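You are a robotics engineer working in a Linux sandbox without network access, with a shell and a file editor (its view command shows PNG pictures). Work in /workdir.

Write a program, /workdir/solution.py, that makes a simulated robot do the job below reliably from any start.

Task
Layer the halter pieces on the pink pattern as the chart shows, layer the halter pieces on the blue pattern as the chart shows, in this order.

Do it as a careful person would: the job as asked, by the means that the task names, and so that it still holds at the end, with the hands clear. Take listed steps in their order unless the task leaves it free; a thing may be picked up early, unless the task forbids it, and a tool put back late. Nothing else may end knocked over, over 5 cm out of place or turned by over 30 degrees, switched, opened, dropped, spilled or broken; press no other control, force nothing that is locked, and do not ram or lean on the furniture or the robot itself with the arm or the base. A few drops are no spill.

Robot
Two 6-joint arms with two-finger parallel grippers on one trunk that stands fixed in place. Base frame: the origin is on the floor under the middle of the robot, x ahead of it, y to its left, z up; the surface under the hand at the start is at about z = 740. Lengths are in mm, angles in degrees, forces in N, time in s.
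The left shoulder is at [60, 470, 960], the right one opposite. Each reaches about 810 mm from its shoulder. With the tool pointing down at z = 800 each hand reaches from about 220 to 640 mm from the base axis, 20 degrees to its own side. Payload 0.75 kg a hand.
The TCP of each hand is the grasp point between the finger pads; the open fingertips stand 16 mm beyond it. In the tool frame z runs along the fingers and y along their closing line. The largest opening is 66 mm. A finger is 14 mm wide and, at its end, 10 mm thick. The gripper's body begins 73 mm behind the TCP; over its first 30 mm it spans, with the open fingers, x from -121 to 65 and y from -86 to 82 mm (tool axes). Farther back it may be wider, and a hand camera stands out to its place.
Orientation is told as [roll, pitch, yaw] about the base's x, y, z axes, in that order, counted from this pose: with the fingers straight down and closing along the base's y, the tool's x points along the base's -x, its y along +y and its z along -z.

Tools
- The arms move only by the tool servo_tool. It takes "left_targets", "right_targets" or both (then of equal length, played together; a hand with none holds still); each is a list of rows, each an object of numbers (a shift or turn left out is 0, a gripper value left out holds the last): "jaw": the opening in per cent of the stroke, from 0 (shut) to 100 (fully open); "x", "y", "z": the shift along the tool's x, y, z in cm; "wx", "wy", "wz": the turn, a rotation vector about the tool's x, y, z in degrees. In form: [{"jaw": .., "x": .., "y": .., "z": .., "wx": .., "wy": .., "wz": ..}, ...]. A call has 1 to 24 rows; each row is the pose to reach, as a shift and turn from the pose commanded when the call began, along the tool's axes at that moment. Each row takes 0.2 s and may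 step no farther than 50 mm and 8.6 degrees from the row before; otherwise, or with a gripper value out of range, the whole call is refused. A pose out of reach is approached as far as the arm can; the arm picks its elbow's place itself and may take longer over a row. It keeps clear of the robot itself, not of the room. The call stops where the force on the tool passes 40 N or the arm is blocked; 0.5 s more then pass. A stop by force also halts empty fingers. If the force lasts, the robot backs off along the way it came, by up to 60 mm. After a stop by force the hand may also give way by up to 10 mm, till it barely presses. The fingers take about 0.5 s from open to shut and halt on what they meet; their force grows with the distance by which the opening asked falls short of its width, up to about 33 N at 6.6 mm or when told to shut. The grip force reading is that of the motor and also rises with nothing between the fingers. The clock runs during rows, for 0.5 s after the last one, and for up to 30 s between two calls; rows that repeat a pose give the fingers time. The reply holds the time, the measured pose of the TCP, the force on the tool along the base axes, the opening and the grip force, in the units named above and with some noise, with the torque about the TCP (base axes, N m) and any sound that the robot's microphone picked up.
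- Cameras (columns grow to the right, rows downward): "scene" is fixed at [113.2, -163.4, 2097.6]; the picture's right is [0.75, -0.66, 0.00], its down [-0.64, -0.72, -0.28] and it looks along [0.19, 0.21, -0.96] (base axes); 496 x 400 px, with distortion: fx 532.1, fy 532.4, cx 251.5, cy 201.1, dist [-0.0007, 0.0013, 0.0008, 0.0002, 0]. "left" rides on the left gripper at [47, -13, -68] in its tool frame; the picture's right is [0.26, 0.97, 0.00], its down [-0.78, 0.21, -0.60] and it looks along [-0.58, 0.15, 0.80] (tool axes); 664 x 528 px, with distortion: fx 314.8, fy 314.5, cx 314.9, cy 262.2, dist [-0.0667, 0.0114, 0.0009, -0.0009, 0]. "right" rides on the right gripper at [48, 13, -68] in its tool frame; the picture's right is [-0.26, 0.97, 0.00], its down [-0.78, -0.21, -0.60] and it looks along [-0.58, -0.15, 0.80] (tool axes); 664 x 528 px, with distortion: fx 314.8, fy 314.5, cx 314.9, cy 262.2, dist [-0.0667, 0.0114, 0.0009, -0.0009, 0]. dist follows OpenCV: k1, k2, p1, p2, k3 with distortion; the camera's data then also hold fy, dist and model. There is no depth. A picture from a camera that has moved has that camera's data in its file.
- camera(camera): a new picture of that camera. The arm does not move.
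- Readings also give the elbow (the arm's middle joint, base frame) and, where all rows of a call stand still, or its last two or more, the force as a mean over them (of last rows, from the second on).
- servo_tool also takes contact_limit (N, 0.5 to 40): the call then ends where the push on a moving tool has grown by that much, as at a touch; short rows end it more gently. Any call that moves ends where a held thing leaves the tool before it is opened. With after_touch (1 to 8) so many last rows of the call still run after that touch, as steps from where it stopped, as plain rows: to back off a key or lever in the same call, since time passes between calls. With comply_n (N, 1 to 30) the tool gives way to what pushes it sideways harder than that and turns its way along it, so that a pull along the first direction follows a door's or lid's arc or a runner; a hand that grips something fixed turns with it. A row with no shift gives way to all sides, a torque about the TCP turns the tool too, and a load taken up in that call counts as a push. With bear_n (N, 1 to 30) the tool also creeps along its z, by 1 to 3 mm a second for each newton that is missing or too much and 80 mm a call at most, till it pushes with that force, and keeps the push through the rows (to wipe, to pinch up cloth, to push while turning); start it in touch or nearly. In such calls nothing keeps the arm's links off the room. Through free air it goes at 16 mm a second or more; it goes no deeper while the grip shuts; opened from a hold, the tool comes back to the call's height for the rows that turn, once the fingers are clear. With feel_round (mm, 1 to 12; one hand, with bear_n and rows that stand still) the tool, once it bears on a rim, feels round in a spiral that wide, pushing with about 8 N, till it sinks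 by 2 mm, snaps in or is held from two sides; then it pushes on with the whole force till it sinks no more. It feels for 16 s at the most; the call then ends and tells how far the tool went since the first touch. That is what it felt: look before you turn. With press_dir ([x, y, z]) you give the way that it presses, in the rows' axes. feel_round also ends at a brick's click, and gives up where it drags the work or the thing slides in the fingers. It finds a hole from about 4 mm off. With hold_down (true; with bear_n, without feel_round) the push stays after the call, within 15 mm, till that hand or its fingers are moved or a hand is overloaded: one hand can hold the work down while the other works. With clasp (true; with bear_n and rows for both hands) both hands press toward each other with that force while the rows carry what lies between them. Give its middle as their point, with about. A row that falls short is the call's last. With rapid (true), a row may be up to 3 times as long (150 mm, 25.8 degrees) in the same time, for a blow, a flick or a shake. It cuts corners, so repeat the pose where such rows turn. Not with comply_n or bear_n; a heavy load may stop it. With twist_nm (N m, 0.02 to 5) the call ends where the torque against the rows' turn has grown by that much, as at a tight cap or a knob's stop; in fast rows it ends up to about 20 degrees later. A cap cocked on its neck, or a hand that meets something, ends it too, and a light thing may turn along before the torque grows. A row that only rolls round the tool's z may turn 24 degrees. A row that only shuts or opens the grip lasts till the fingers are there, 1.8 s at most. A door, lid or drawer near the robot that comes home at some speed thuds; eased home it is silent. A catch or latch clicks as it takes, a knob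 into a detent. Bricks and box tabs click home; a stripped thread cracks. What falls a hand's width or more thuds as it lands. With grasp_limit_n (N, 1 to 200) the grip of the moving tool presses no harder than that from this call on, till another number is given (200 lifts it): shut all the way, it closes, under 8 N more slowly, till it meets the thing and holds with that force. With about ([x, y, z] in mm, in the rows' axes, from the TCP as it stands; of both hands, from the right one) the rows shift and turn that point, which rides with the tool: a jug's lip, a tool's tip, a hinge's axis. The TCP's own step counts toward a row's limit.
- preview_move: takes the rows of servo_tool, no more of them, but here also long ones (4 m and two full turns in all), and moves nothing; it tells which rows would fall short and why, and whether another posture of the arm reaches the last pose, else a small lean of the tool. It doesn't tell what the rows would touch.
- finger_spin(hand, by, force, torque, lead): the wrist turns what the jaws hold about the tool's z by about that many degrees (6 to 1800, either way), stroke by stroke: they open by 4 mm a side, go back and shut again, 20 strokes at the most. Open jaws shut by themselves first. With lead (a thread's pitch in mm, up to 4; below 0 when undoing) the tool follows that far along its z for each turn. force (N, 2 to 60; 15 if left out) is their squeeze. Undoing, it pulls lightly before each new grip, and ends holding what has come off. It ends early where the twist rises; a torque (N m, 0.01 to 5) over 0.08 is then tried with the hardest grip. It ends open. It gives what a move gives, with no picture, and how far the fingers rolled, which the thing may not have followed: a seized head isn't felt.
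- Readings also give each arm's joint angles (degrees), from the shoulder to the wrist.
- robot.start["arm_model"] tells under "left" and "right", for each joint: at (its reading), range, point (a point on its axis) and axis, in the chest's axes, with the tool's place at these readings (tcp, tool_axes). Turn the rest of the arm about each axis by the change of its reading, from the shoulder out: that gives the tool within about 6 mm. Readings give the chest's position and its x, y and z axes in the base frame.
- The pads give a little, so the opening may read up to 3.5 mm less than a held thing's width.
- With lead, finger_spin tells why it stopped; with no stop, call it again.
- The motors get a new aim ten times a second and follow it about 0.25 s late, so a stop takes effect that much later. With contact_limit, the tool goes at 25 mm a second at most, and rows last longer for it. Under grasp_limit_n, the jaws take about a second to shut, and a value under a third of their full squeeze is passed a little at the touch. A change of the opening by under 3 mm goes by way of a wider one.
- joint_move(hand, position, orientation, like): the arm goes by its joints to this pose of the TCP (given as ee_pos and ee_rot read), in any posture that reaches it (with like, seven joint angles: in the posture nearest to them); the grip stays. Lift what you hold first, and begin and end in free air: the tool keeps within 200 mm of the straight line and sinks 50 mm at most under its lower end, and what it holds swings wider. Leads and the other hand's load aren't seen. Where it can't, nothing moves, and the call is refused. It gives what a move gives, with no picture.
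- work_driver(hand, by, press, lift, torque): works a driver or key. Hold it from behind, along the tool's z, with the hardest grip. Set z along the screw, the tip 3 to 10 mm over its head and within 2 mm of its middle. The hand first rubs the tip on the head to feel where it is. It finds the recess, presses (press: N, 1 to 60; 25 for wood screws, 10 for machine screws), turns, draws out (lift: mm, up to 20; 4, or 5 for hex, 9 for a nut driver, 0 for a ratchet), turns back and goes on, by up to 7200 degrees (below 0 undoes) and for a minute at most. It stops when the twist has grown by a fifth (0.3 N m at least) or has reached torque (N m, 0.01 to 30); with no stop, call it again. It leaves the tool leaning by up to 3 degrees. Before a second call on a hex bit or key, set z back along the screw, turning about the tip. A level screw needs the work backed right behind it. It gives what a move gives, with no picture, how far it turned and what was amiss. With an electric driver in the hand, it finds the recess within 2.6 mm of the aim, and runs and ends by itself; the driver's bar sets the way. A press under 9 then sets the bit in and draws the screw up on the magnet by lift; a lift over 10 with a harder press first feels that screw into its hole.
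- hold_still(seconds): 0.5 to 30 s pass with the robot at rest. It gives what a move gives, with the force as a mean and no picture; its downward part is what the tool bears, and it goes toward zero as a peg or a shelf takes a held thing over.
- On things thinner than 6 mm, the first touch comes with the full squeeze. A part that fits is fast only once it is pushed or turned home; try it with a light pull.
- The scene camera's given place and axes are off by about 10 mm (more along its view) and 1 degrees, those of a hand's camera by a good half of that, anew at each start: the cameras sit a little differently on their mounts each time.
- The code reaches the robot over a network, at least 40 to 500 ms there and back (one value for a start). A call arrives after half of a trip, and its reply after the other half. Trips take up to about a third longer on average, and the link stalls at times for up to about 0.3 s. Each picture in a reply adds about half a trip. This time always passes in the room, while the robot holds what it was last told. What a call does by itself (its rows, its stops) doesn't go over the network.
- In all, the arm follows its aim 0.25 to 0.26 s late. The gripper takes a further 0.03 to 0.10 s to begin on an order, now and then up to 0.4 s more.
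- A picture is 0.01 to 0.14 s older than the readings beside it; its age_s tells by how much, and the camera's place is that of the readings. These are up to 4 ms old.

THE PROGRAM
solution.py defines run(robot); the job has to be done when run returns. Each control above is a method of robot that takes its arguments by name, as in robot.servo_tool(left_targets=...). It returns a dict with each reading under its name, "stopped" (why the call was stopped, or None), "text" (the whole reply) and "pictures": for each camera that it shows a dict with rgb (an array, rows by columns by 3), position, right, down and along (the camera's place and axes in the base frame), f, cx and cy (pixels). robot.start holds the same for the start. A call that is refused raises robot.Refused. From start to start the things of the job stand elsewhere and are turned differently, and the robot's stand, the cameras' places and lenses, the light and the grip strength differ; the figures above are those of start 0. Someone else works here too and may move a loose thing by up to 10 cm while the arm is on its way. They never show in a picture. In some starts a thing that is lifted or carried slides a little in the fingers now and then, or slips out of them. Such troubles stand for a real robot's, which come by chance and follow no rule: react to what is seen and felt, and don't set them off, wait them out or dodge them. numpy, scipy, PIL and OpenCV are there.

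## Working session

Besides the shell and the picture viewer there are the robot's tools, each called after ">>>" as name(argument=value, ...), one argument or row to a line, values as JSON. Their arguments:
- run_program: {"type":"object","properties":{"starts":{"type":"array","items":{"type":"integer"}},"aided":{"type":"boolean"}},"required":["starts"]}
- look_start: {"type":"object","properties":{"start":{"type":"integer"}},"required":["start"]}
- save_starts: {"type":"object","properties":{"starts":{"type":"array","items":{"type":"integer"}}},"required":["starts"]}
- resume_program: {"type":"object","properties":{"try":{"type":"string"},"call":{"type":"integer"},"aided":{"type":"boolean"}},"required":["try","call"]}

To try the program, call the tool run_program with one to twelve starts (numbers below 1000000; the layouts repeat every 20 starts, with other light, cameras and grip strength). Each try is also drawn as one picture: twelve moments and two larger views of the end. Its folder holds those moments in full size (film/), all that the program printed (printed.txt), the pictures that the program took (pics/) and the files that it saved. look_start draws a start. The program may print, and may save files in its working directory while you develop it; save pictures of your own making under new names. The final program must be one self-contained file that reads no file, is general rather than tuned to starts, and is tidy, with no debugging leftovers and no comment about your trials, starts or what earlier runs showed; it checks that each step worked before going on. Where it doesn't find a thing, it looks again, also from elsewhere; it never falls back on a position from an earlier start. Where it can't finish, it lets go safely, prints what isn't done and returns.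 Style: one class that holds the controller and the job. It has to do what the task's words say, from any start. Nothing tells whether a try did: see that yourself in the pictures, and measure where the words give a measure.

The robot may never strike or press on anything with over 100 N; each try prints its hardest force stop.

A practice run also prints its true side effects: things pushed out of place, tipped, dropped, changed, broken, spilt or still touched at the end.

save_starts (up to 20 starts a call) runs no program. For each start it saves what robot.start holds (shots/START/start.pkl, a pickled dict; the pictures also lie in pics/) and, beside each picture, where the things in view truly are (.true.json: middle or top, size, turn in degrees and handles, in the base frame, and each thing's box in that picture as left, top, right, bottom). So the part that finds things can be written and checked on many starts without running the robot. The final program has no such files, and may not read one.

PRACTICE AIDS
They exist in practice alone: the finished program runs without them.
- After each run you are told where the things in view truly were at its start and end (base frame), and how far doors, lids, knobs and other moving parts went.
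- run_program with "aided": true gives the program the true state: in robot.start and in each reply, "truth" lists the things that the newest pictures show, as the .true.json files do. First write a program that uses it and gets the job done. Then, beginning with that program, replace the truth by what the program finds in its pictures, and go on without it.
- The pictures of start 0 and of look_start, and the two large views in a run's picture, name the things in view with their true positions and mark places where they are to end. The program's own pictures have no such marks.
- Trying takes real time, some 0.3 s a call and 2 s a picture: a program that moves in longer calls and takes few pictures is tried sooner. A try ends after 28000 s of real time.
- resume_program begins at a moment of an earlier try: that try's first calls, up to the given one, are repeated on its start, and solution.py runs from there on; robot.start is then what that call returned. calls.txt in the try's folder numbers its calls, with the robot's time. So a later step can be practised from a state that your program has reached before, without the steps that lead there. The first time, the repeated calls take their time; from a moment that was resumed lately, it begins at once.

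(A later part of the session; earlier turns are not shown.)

```bash
cd /workdir; ls; ls dev; wc -l dev/*.py; cat dev/core.py
```

```text
dev
pics
runs
shots
solution.py
start0
tmp
core.py
crop.py
e1.py
e10.py
e11.py
e12.py
e13.py
e14.py
e15.py
e16.py
e17.py
e2.py
e3.py
e4.py
e5.py
e6.py
e7.py
e8.py
e9.py
fake.py
kin0.py
lib0.py
mont.py
show.sh
sim
tab.py
vis0.py
xlib.py
ylib.py
zlib.py
   445 dev/core.py
    11 dev/crop.py
    25 dev/e1.py
    60 dev/e10.py
    26 dev/e11.py
    24 dev/e12.py
    31 dev/e13.py
   111 dev/e14.py
    50 dev/e15.py
    37 dev/e16.py
    49 dev/e17.py
    32 dev/e2.py
    28 dev/e3.py
    30 dev/e4.py
    31 dev/e5.py
    48 dev/e6.py
    39 dev/e7.py
    24 dev/e8.py
    31 dev/e9.py
    24 dev/fake.py
    23 dev/kin0.py
    50 dev/lib0.py
    12 dev/mont.py
    12 dev/tab.py
    72 dev/vis0.py
   206 dev/xlib.py
    62 dev/ylib.py
    54 dev/zlib.py
  1647 total
"""Layers the halter pieces on the pink pattern and then on the blue one.

Lengths are in mm and angles in radians. A hand's pose is the middle between its fingertips with the tool's
axes. Places are told in the frame of the cutting mat's grid, which lies close to the robot's base frame.
"""
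from types import SimpleNamespace

import cv2
import numpy as np
from scipy import ndimage
from scipy.spatial.transform import Rotation

HANDS = ("left", "right")
JOINTS = [0, 1, 3, 4, 5, 6]
UP = np.array([0.0, 0.0, 1.0])
DOWNWARD = np.diag([-1.0, 1.0, -1.0])
STROKE = 66.0
TIP = np.array([3.8, 0.0, 16.0])
FRICTION = np.radians([[-0.15, -1.4, -0.4, -0.17, -0.35, -0.25], [0.15, 0.95, 0.4, 0.17, 0.35, 0.25]])

# Silhouette of a fingertip, from the middle of its end: pairs of points along three edges.
FINGER_EDGES = np.array([[[3.5, 0, 0], [-3.5, 0, 0]], [[-5.4, 0.1, -1.2], [-15.4, 2.8, -30]],
                         [[11.2, 14.4, -30], [5.2, 2.4, -1.2]]])

MAT_Z = 749.0
GRID = np.array([19.95, 20.0])

# Half of a cloth piece's outline, from the apex round to the middle of the base.
HALF_OUTLINE = np.array([[75, 0], [71.6, 5], [66.4, 10], [53.4, 20], [38.3, 30], [21.1, 40], [2.2, 50],
                         [-19.3, 60], [-31.7, 65], [-46.3, 70], [-54.6, 72], [-63, 73], [-64.8, 70],
                         [-67.1, 65], [-68.7, 60], [-70.8, 50], [-72.3, 40], [-74.1, 20], [-74.8, 0]])
OUTLINE = np.vstack([HALF_OUTLINE, HALF_OUTLINE[-2:0:-1] * [1, -1]])
CORNERS = np.array([[75.0, 0.0], [-63.0, 73.0], [-63.0, -73.0]])
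WEIGHT_CENTRE = np.array([-17.0, 0.0])
PATTERN_SCALE = 1.067


def rotation(vector):
    return Rotation.from_rotvec(vector).as_matrix()


def rotvec(matrix):
    return Rotation.from_matrix(matrix).as_rotvec()


def unit(v):
    return v / np.linalg.norm(v, axis=-1, keepdims=True)


def wrap(value, period=2 * np.pi):
    return (value + period / 2) % period - period / 2


def turned(points, angle):
    c, s = np.cos(angle), np.sin(angle)
    return np.asarray(points) @ np.array([[c, s], [-s, c]])


def placed(points, pose):
    return turned(points, pose[2]) + pose[:2]


def raised(points, z):
    points = np.asarray(points, float)
    return np.concatenate([points, np.broadcast_to(z, points.shape[:-1])[..., None]], -1)


def tool_axes(yaw, tilt=0.0):
    """Fingers down, turned about the vertical, then tilted about their closing line."""
    return rotation(UP * yaw) @ rotation([0, tilt, 0]) @ DOWNWARD


def camera_axes(picture):
    u, _, v = np.linalg.svd(np.column_stack([picture["right"], picture["down"], picture["along"]]))
    return u @ v


def project(picture, place, axes, points):
    """Pixels of points; those outside the lens's field fall far off the picture."""
    local = (points - place) @ axes
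    depth = np.maximum(local[..., 2], 1e-3)
    x, y = local[..., 0] / depth, local[..., 1] / depth
    k1, k2, p1, p2, k3 = picture.get("dist", np.zeros(5))
    r2 = np.minimum(x * x + y * y, 4.0)
    radial = 1 + r2 * (k1 + r2 * (k2 + r2 * k3))
    u = picture["f"] * (x * radial + 2 * p1 * x * y + p2 * (r2 + 2 * x * x)) + picture["cx"]
    v = picture.get("fy", picture["f"]) * (y * radial + p1 * (r2 + 2 * y * y) + 2 * p2 * x * y) + picture["cy"]
    return np.where((r2 < 4.0)[..., None], np.stack([u, v], -1), -1e3)


def rays(picture, pixels):
    lens = np.array([[picture["f"], 0, picture["cx"]], [0, picture.get("fy", picture["f"]), picture["cy"]], [0, 0, 1]])
    flat = cv2.undistortPointsIter(np.asarray(pixels, float).reshape(-1, 1, 2), lens,
                                   np.asarray(picture.get("dist", np.zeros(5)), float), None, None, (3, 20, 1e-9))
    return raised(flat.reshape(-1, 2), 1.0)


def sample(image, pixels):
    flat = pixels.reshape(pixels.shape[0], -1, 2).astype(np.float32)
    values = cv2.remap(image, flat[..., 0], flat[..., 1], cv2.INTER_LINEAR)
    return values.reshape(pixels.shape[:-1] + image.shape[2:])


def rim(outline, count):
    """Evenly spaced points on a closed outline, with their outward normals."""
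    closed = np.vstack([outline, outline[:1]])
    run = np.r_[0, np.cumsum(np.linalg.norm(np.diff(closed, axis=0), axis=1))]
    at = (np.arange(count) + 0.5) * run[-1] / count
    side = np.searchsorted(run, at) - 1
    along = unit(closed[side + 1] - closed[side])
    return closed[side] + along * (at - run[side])[:, None], np.column_stack([along[:, 1], -along[:, 0]])


class GiveUp(Exception):
    """A step cannot be done."""


class HalterJob:
    def __init__(self, robot):
        self.robot = robot
        self.state = robot.start
        self.arms = {hand: self.describe_arm(hand) for hand in HANDS}
        self.grid_origin = None

    # ---------------------------------------------------------------- kinematics

    def describe_arm(self, hand):
        model, chest = self.state["arm_model"][hand], np.array(self.state["chest position"])
        picture = self.state["pictures"][hand]
        tcp, axes = self.read_pose(hand)
        u, _, v = np.linalg.svd(np.array(model["tool_axes"]).T)
        arm = SimpleNamespace(
            name=hand, home=np.radians(model["at"])[JOINTS], limits=np.radians(model["range"])[JOINTS],
            points=np.array(model["point"])[JOINTS] + chest, pivots=unit(np.array(model["axis"])[JOINTS]),
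            tcp=np.array(model["tcp"]) + chest, axes=u @ v, side=1.0 if hand == "left" else -1.0,
            mount=axes.T @ (picture["position"] - tcp), mount_axes=axes.T @ camera_axes(picture),
            errors=np.zeros(24), expected=np.zeros(24), sightings=[], tip=TIP.copy(),
            band=FRICTION.copy(), slide=np.full(6, 0.5),
            command=(tcp, axes), jaw=STROKE)
        arm.q = arm.aim = arm.home
        return arm

    def read_pose(self, hand):
        turn = Rotation.from_euler("xyz", self.state[hand + "_ee_rot"], degrees=True).as_matrix()
        return np.array(self.state[hand + "_ee_pos"], float), turn @ DOWNWARD

    @staticmethod
    def chain(arm, q):
        """The TCP, the tool's axes, and the joints' axes and places, as the robot itself reckons them."""
        axes, shift, pivots, points = np.eye(3), np.zeros(3), np.empty((6, 3)), np.empty((6, 3))
        for i, turn in enumerate(rotation(arm.pivots * (q - arm.home)[:, None])):
            pivots[i], points[i] = axes @ arm.pivots[i], axes @ arm.points[i] + shift
            axes = axes @ turn
            shift = points[i] - axes @ arm.points[i]
        return axes @ arm.tcp + shift, axes @ arm.axes, pivots, points

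    def true_chain(self, arm, q):
        """The same with the arm's errors: joint offsets, sag, and the turn and shift of its foot."""
        tcp, _, pivots, points = self.chain(arm, q)
        load = np.cross(pivots, tcp - points)[:, 2] / 400
        tcp, axes, pivots, points = self.chain(arm, q + arm.errors[:6] + arm.errors[6:12] * load)
        turn, foot = rotation(arm.errors[12:15]), arm.points[1]
        shift = foot + arm.errors[15:18] - turn @ foot
        return turn @ tcp + shift, turn @ axes, pivots @ turn.T, points @ turn.T + shift, load

    def tip_pose(self, arm, q=None):
        tcp, axes = self.true_chain(arm, arm.q if q is None else q)[:2]
        return tcp + axes @ (arm.tip + arm.errors[21:] - arm.expected[21:]), axes

    def camera_pose(self, arm, q):
        tcp, axes = self.true_chain(arm, q)[:2]
        return tcp + axes @ (arm.mount + arm.errors[21:]), axes @ rotation(arm.errors[18:21]) @ arm.mount_axes

    def solve(self, arm, place, axes, seed, as_read=False):
        """Joint readings for a pose of the fingertips, or of the TCP as read; and how far they miss it."""
        q = seed.copy()
        for _ in range(40):
            at, now, pivots, points = (self.chain if as_read else self.true_chain)(arm, q)[:4]
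            if not as_read:
                at = at + now @ (arm.tip + arm.errors[21:] - arm.expected[21:])
            miss = np.r_[place - at, 200 * rotvec(axes @ now.T)]
            if np.linalg.norm(miss) < 0.02:
                break
            jacobian = np.vstack([np.cross(pivots, at - points).T, 200 * pivots.T])
            step = np.linalg.solve(jacobian.T @ jacobian + 9 * np.eye(6), jacobian.T @ miss)
            q = np.clip(q + step / max(1, np.abs(step).max() / 0.4), *arm.limits.T)
        return q, np.linalg.norm(miss)

    # ---------------------------------------------------------------- motion

    def note(self, reply):
        self.state = reply
        for arm in self.arms.values():
            seed = np.radians(reply[arm.name + "_joint angles"])[JOINTS]
            arm.q = self.solve(arm, *self.read_pose(arm.name), seed, as_read=True)[0]

    def send(self, arm, poses, **options):
        """Plays (TCP, axes, opening) rows as the robot reckons them; returns why it stopped, if it did."""
        rows, (tcp, axes) = [], arm.command
        for place, turn, jaw in poses:
            spin = rotvec(axes.T @ turn)
            parts = int(max(np.linalg.norm(place - tcp) / 48, np.linalg.norm(spin) / np.radians(8.3))) + 1
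            rows += [(tcp + (place - tcp) * k / parts, axes @ rotation(spin * k / parts), jaw)
                     for k in range(1, parts + 1)]
            tcp, axes = place, turn
        for first in range(0, len(rows), 24):
            tcp, axes = arm.command
            targets = []
            for place, turn, jaw in rows[first:first + 24]:
                values = np.r_[axes.T @ (place - tcp) / 10, np.degrees(rotvec(axes.T @ turn)), 100 * jaw / STROKE]
                targets.append(dict(zip(("x", "y", "z", "wx", "wy", "wz", "jaw"), values.tolist())))
            self.note(self.robot.servo_tool(**{arm.name + "_targets": targets}, **options))
            arm.command, arm.jaw = (place, turn), jaw
            if self.state["stopped"]:
                arm.command, arm.aim, arm.slide = self.read_pose(arm.name), arm.q, np.full(6, 0.5)
                return self.state["stopped"]
        return None

    def led(self, arm):
        """The pose to command: each joint's aim is led by its friction, toward the way it last moved."""
        return self.chain(arm, arm.aim + arm.band[0] + arm.slide * (arm.band[1] - arm.band[0]))[:2]

    @staticmethod
    def learn_friction(arm):
        short = arm.aim - arm.q
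        share = np.where(arm.slide == 1, [[0.4], [1]], np.where(arm.slide == 0, [[1], [0.4]], 0.4))
        band = np.clip(arm.band + share * short, -0.07, 0.07)
        width = np.clip(band[1] - band[0], 0.4 * np.ptp(FRICTION, axis=0), 3 * np.ptp(FRICTION, axis=0))
        held = band[0] + arm.slide * (band[1] - band[0])
        arm.band = np.array([held - arm.slide * width, held + (1 - arm.slide) * width])

    def follow(self, arm, poses, jaw=None, rest=1, touching=False, **options):
        """Runs the fingertips through poses, a row each."""
        jaws = np.broadcast_to(arm.jaw if jaw is None else jaw, len(poses))
        rows = []
        for (place, axes), opening in zip(poses, jaws):
            q, miss = self.solve(arm, place, axes, arm.aim)
            if miss > 3:
                raise GiveUp(f"the {arm.name} hand cannot reach {np.round(place)}")
            arm.slide = np.clip(arm.slide + 3 * (q - arm.aim) / (arm.band[1] - arm.band[0]), 0, 1)
            arm.aim = q
            rows.append((*self.led(arm), opening))
        stopped = self.send(arm, rows + rows[-1:] * rest, **options)
        if rest and not touching and not stopped:
            self.learn_friction(arm)
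        return stopped

    @staticmethod
    def line(start, end, step=35.0, turn=0.12):
        spin = rotvec(start[1].T @ end[1])
        count = int(max(np.linalg.norm(end[0] - start[0]) / step, np.linalg.norm(spin) / turn)) + 1
        return [(start[0] + (end[0] - start[0]) * k / count, start[1] @ rotation(spin * k / count))
                for k in range(1, count + 1)]

    def aimed(self, arm):
        return self.tip_pose(arm, arm.aim)

    def move(self, arm, place, axes=None, step=35.0, **options):
        start = self.aimed(arm)
        end = np.asarray(place, float), start[1] if axes is None else axes
        return self.follow(arm, self.line(start, end, step), **options)

    def settle(self, arm, within=0.8, tries=4):
        """Urges on each joint that friction holds short of its aim."""
        for _ in range(tries):
            if np.linalg.norm(self.tip_pose(arm)[0] - self.aimed(arm)[0]) < within:
                break
            short = arm.aim - arm.q
            arm.slide = np.where(np.abs(short) > np.radians(0.07), short > 0, arm.slide).astype(float)
            self.send(arm, [(*self.led(arm), arm.jaw)] * 2)
            self.learn_friction(arm)

    def posture(self, arm, place, axes):
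        """A first guess of the joints, elbow up, for a pose."""
        reach = (np.asarray(place) - 215 * axes[:, 2] - arm.points[1])[:2]
        bearing = np.arctan2(reach[1], reach[0])
        yaw = np.arctan2(-axes[0, 1], axes[1, 1])
        sense = arm.pivots[0, 2]
        return np.array([sense * bearing, 0.5, 1.5, 0.0, 1.1, wrap(yaw - bearing) * -sense])

    # ---------------------------------------------------------------- calibration

    def look(self, arm):
        """A picture from a hand at rest, with the camera's true pose; the mat's grid refines the arm's errors."""
        picture = self.robot.camera(camera=arm.name)["pictures"][arm.name]
        axes = camera_axes(picture) @ arm.mount_axes.T
        q = self.solve(arm, picture["position"] - axes @ arm.mount, axes, arm.q, as_read=True)[0]
        arm.q = q
        return self.register(arm, picture, q)

    def register(self, arm, picture, q):
        place, axes = self.camera_pose(arm, q)
        found = self.fit_grid(picture, place, axes, sure=len(arm.sightings) >= 3)
        if found is not None:
            axes, height, node = found
            if self.grid_origin is None:
                self.grid_origin = place[:2] + node
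            place = np.r_[place[:2] + wrap(self.grid_origin - place[:2] - node, GRID), MAT_Z + height]
            arm.sightings.append((q, place, axes))
            self.calibrate(arm)
        return SimpleNamespace(picture=picture, place=place, axes=axes, arm=arm, on_grid=found is not None,
                               image=cv2.GaussianBlur(picture["rgb"].astype(np.float32), (0, 0), 0.7))

    def calibrate(self, arm):
        spread = np.r_[np.radians([0.6, 0.5, 0.5, 3, 3, 3]), np.radians([0.4] * 6), np.radians([0.3] * 3), [6, 6, 3],
                       np.radians([0.4] * 3), [1.5] * 3]
        scale = np.r_[[1 / 0.3] * 3, [1 / np.radians(0.06)] * 3]
        for _ in range(3):
            normal, pull = np.diag(spread ** -2.0), (arm.expected - arm.errors) / spread ** 2
            for q, place, axes in arm.sightings[:6] + arm.sightings[6:][-24:]:
                _, tool, pivots, points, load = self.true_chain(arm, q)
                at, now = self.camera_pose(arm, q)
                joints = np.vstack([np.cross(pivots, at - points).T, pivots.T])
                foot = np.vstack([np.cross(np.eye(3), at - points[1]).T, np.eye(3)])
                zero = np.zeros((3, 3))
                jacobian = np.hstack([joints, joints * load, foot, np.eye(6, 3), np.block([[zero, tool], [tool, zero]])])
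                jacobian *= scale[:, None]
                miss = np.r_[place - at, rotvec(axes @ now.T)] * scale
                weight = 1 / np.sqrt(1 + miss @ miss / 50)
                normal += weight * jacobian.T @ jacobian
                pull += weight * jacobian.T @ miss
            arm.errors = arm.errors + np.linalg.solve(normal, pull)

    @staticmethod
    def mat_mask(rgb):
        red, green, blue = cv2.split(cv2.GaussianBlur(rgb.astype(np.float32), (0, 0), 1.5) + 4)
        return (green > 1.12 * red) & (green > 0.97 * blue) & (green > 35)

    def grid_lines(self, rgb):
        """Pixels on thin bright lines of the mat, with the lines' directions and strengths."""
        mat = cv2.erode(self.mat_mask(rgb).astype(np.uint8), np.ones((7, 7), np.uint8)) > 0
        light = cv2.GaussianBlur(np.log(rgb.astype(np.float32).sum(2) + 30), (0, 0), 1.2)
        gx, gy = cv2.Sobel(light, -1, 1, 0) / 8, cv2.Sobel(light, -1, 0, 1) / 8
        xx, yy, xy = (cv2.Sobel(light, -1, *order) / 4 for order in ((2, 0), (0, 2), (1, 1)))
        a, b = (yy - xx) / 2, -xy
        strength = np.hypot(a, b) - (xx + yy) / 2
        across = np.arctan2(b, a) / 2
        offset = (gx * np.cos(across) + gy * np.sin(across)) / np.maximum(strength, 1e-6)
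        ridge = mat & (xx + yy < 0) & (strength > 0.002)
        mean_a, mean_b, total = (cv2.GaussianBlur(v * strength * ridge, (0, 0), 2.5) for v in (a, b, np.hypot(a, b)))
        straight = np.hypot(mean_a, mean_b) / (total + 1e-12)
        v, u = np.nonzero(ridge & (np.abs(offset) < 0.6) & (straight > 0.7))
        best = np.argsort(-(strength * straight)[v, u])[:5000]
        v, u = v[best], u[best]
        pixels = np.column_stack([u + offset[v, u] * np.cos(across[v, u]), v + offset[v, u] * np.sin(across[v, u])])
        angle = np.arctan2(mean_b[v, u], mean_a[v, u]) / 2
        return pixels, np.column_stack([-np.sin(angle), np.cos(angle)]), strength[v, u]

    def fit_grid(self, picture, place, axes, sure):
        """The camera's axes, its height and the way to a grid node under it, or None without a clear grid."""
        pixels, along, strength = self.grid_lines(picture["rgb"])
        if len(pixels) < 400:
            return None
        sight = unit(rays(picture, pixels))
        planes = unit(np.cross(sight, rays(picture, pixels + along)))
        near = (sight @ axes[2]) < -0.45
        if near.sum() < 400:
            return None
        sight, planes = sight[near], planes[near]
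        trust = np.minimum(strength[near] / np.percentile(strength[near], 70), 1)
        each = np.arange(len(sight))

        # Each line's plane of sight holds one of the grid's two directions.
        askew = np.abs((planes @ axes.T)[:, :2]) / np.sqrt(np.maximum(1 - (sight @ axes.T)[:, :2] ** 2, 0.05))
        across = 1 - askew.argmin(1)
        trust = trust * (askew.min(1) < (0.15 if sure else 0.25))

        # Under the right turn and height the lines fall evenly spaced; their phase gives the node.
        span, few = np.radians([0] if sure else np.arange(-7.5, 8, 1.25)), np.nonzero(trust)[0][::1 if sure else 5]
        heights = place[2] - MAT_Z + np.arange(-6, 7) * (0.5 if sure else 2.0)
        members, best = np.eye(2, dtype=np.float32)[across[few]] * trust[few, None].astype(np.float32), -1
        for turn in rotation(np.stack(np.meshgrid(span, span, span), -1).reshape(-1, 3)) @ axes:
            seen = sight[few] @ turn.T
            slope = seen[np.arange(len(few)), across[few]] / -seen[:, 2] / GRID[across[few]]
            phase = np.outer(2 * np.pi * heights, slope).astype(np.float32)
            sums = np.cos(phase) @ members + 1j * (np.sin(phase) @ members)
            score = np.abs(sums).sum(1)
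            if score.max() > best:
                best, axes, height = score.max(), turn, heights[score.argmax()]
                node = np.angle(sums[score.argmax()]) / (2 * np.pi) * GRID

        for width in (4, 3, 2, 1.5, 1, 0.8, 0.8, 0.8):
            seen = sight @ axes.T
            hit = seen * (height / -seen[:, 2:])
            slant = np.eye(3)[across] + np.outer(hit[each, across] / height, UP)
            pixel = np.linalg.norm((slant @ axes)[:, :2], axis=1) * (hit @ axes[:, 2]) / picture["f"]
            miss = wrap(hit[each, across] - node[across], GRID[across]) / pixel
            jacobian = np.column_stack([np.cross(hit, slant), slant[:, 2], -np.eye(2)[across]]) / pixel[:, None]
            weight = trust / (1 + (miss / width) ** 2) ** 2
            normal = jacobian.T * weight @ jacobian + 1e-3 * np.eye(6)
            step = -np.linalg.solve(normal, jacobian.T * weight @ miss)
            axes, height, node = rotation(step[:3]) @ axes, height + step[3], node + step[4:]
        doubt = np.sqrt(np.diag(np.linalg.inv(normal)))
        if trust[np.abs(miss) < 1].sum() < 0.6 * trust.sum() or doubt[3:].max() > 0.7:
            return None
        return axes, height, node

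    def find_fingertips(self, arm, picture, opening):
        """Fits the fingertips' silhouettes, which tells how the camera sits on its mount; returns the fit's share."""
        steps = [np.linspace(0, 1, n)[:, None] for n in (6, 20, 20)]
        half = np.vstack([a + (b - a) * t for (a, b), t in zip(FINGER_EDGES, steps)]) + [0, opening / 2, 0]
        runs = np.vstack([np.tile(unit(b - a), (len(t), 1)) for (a, b), t in zip(FINGER_EDGES, steps)])
        points, runs = np.vstack([half, half * [1, -1, 1]]) + TIP, np.vstack([runs, runs * [-1, 1, -1]])

        def seen(shift, where=points):
            return project(picture, arm.mount + shift, arm.mount_axes, where)

        def outward(shift):
            along = unit(seen(shift, points + runs) - seen(shift))
            return np.column_stack([-along[:, 1], along[:, 0]])

        light = cv2.GaussianBlur(picture["rgb"].max(2).astype(np.float32), (0, 0), 0.9)
        shifts = np.stack(np.meshgrid(*[np.arange(-20, 21, 1.33)] * 3), -1).reshape(-1, 1, 3)
        pixels, normals, level = seen(shifts), outward(np.zeros(3)), np.log(light + 15)
        contrast = sample(level, pixels + 3.5 * normals) - sample(level, pixels - 3.5 * normals)
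        shift = shifts[np.argmax(np.clip(contrast, -0.4, 0.4).mean(1)), 0]
        for span in (5, 3, 2, 2):
            pixels, normals, t = seen(shift), outward(shift), np.arange(-span, span, 0.1)
            probe = pixels[:, None] + t[:, None] * normals[:, None]
            rise = sample(light, probe + 0.7 * normals[:, None]) - sample(light, probe - 0.7 * normals[:, None])
            miss = t[rise.argmax(1)]
            weight = np.clip(rise.max(1) / 10, 0, 1) / (1 + (2 * miss / span) ** 2) ** 2
            jacobian = np.column_stack([((seen(shift + d) - pixels) * normals).sum(1) for d in np.eye(3)])
            shift = shift + np.linalg.solve(jacobian.T * weight @ jacobian + np.eye(3), jacobian.T * weight @ miss)
        arm.errors[21:] = arm.expected[21:] = shift
        return np.mean((np.abs(miss) < 1.2) & (rise.max(1) > 2))

    # ---------------------------------------------------------------- outlines

    def fit_outline(self, view, outline, pose, z, spans=(10, 5, 2.5, 1.5, 1.5)):
        """Draws an outline onto the colour edges near it; returns its pose, and each rim point's miss or NaN."""
        points, normals = rim(outline, 120)
        pose, size = np.array(pose, float), np.array(view.image.shape[1::-1])
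        for span in spans:
            at, out, t = placed(points, pose), turned(normals, pose[2]), np.arange(-span - 1, span + 1.01, 0.25)
            pixels = project(view.picture, view.place, view.axes, raised(at[:, None] + t[:, None] * out[:, None], z))
            colours = sample(view.image, pixels)
            visible = ((pixels > 2) & (pixels < size - 3)).all((1, 2)) & (colours.max(2).min(1) > 45)
            change = np.linalg.norm(colours[:, 8:] - colours[:, :-8], axis=2)
            miss = t[4:-4][change.argmax(1)]
            weight = visible * np.clip(change.max(1) / 20, 0, 1) / (1 + (2 * miss / span) ** 2) ** 2
            lever = at - pose[:2]
            jacobian = np.column_stack([out, lever[:, 0] * out[:, 1] - lever[:, 1] * out[:, 0]])
            pose += np.linalg.solve(jacobian.T * weight @ jacobian + np.diag([0.1, 0.1, 300]), jacobian.T * weight @ miss)
        return pose, np.where(visible, miss, np.nan)
```

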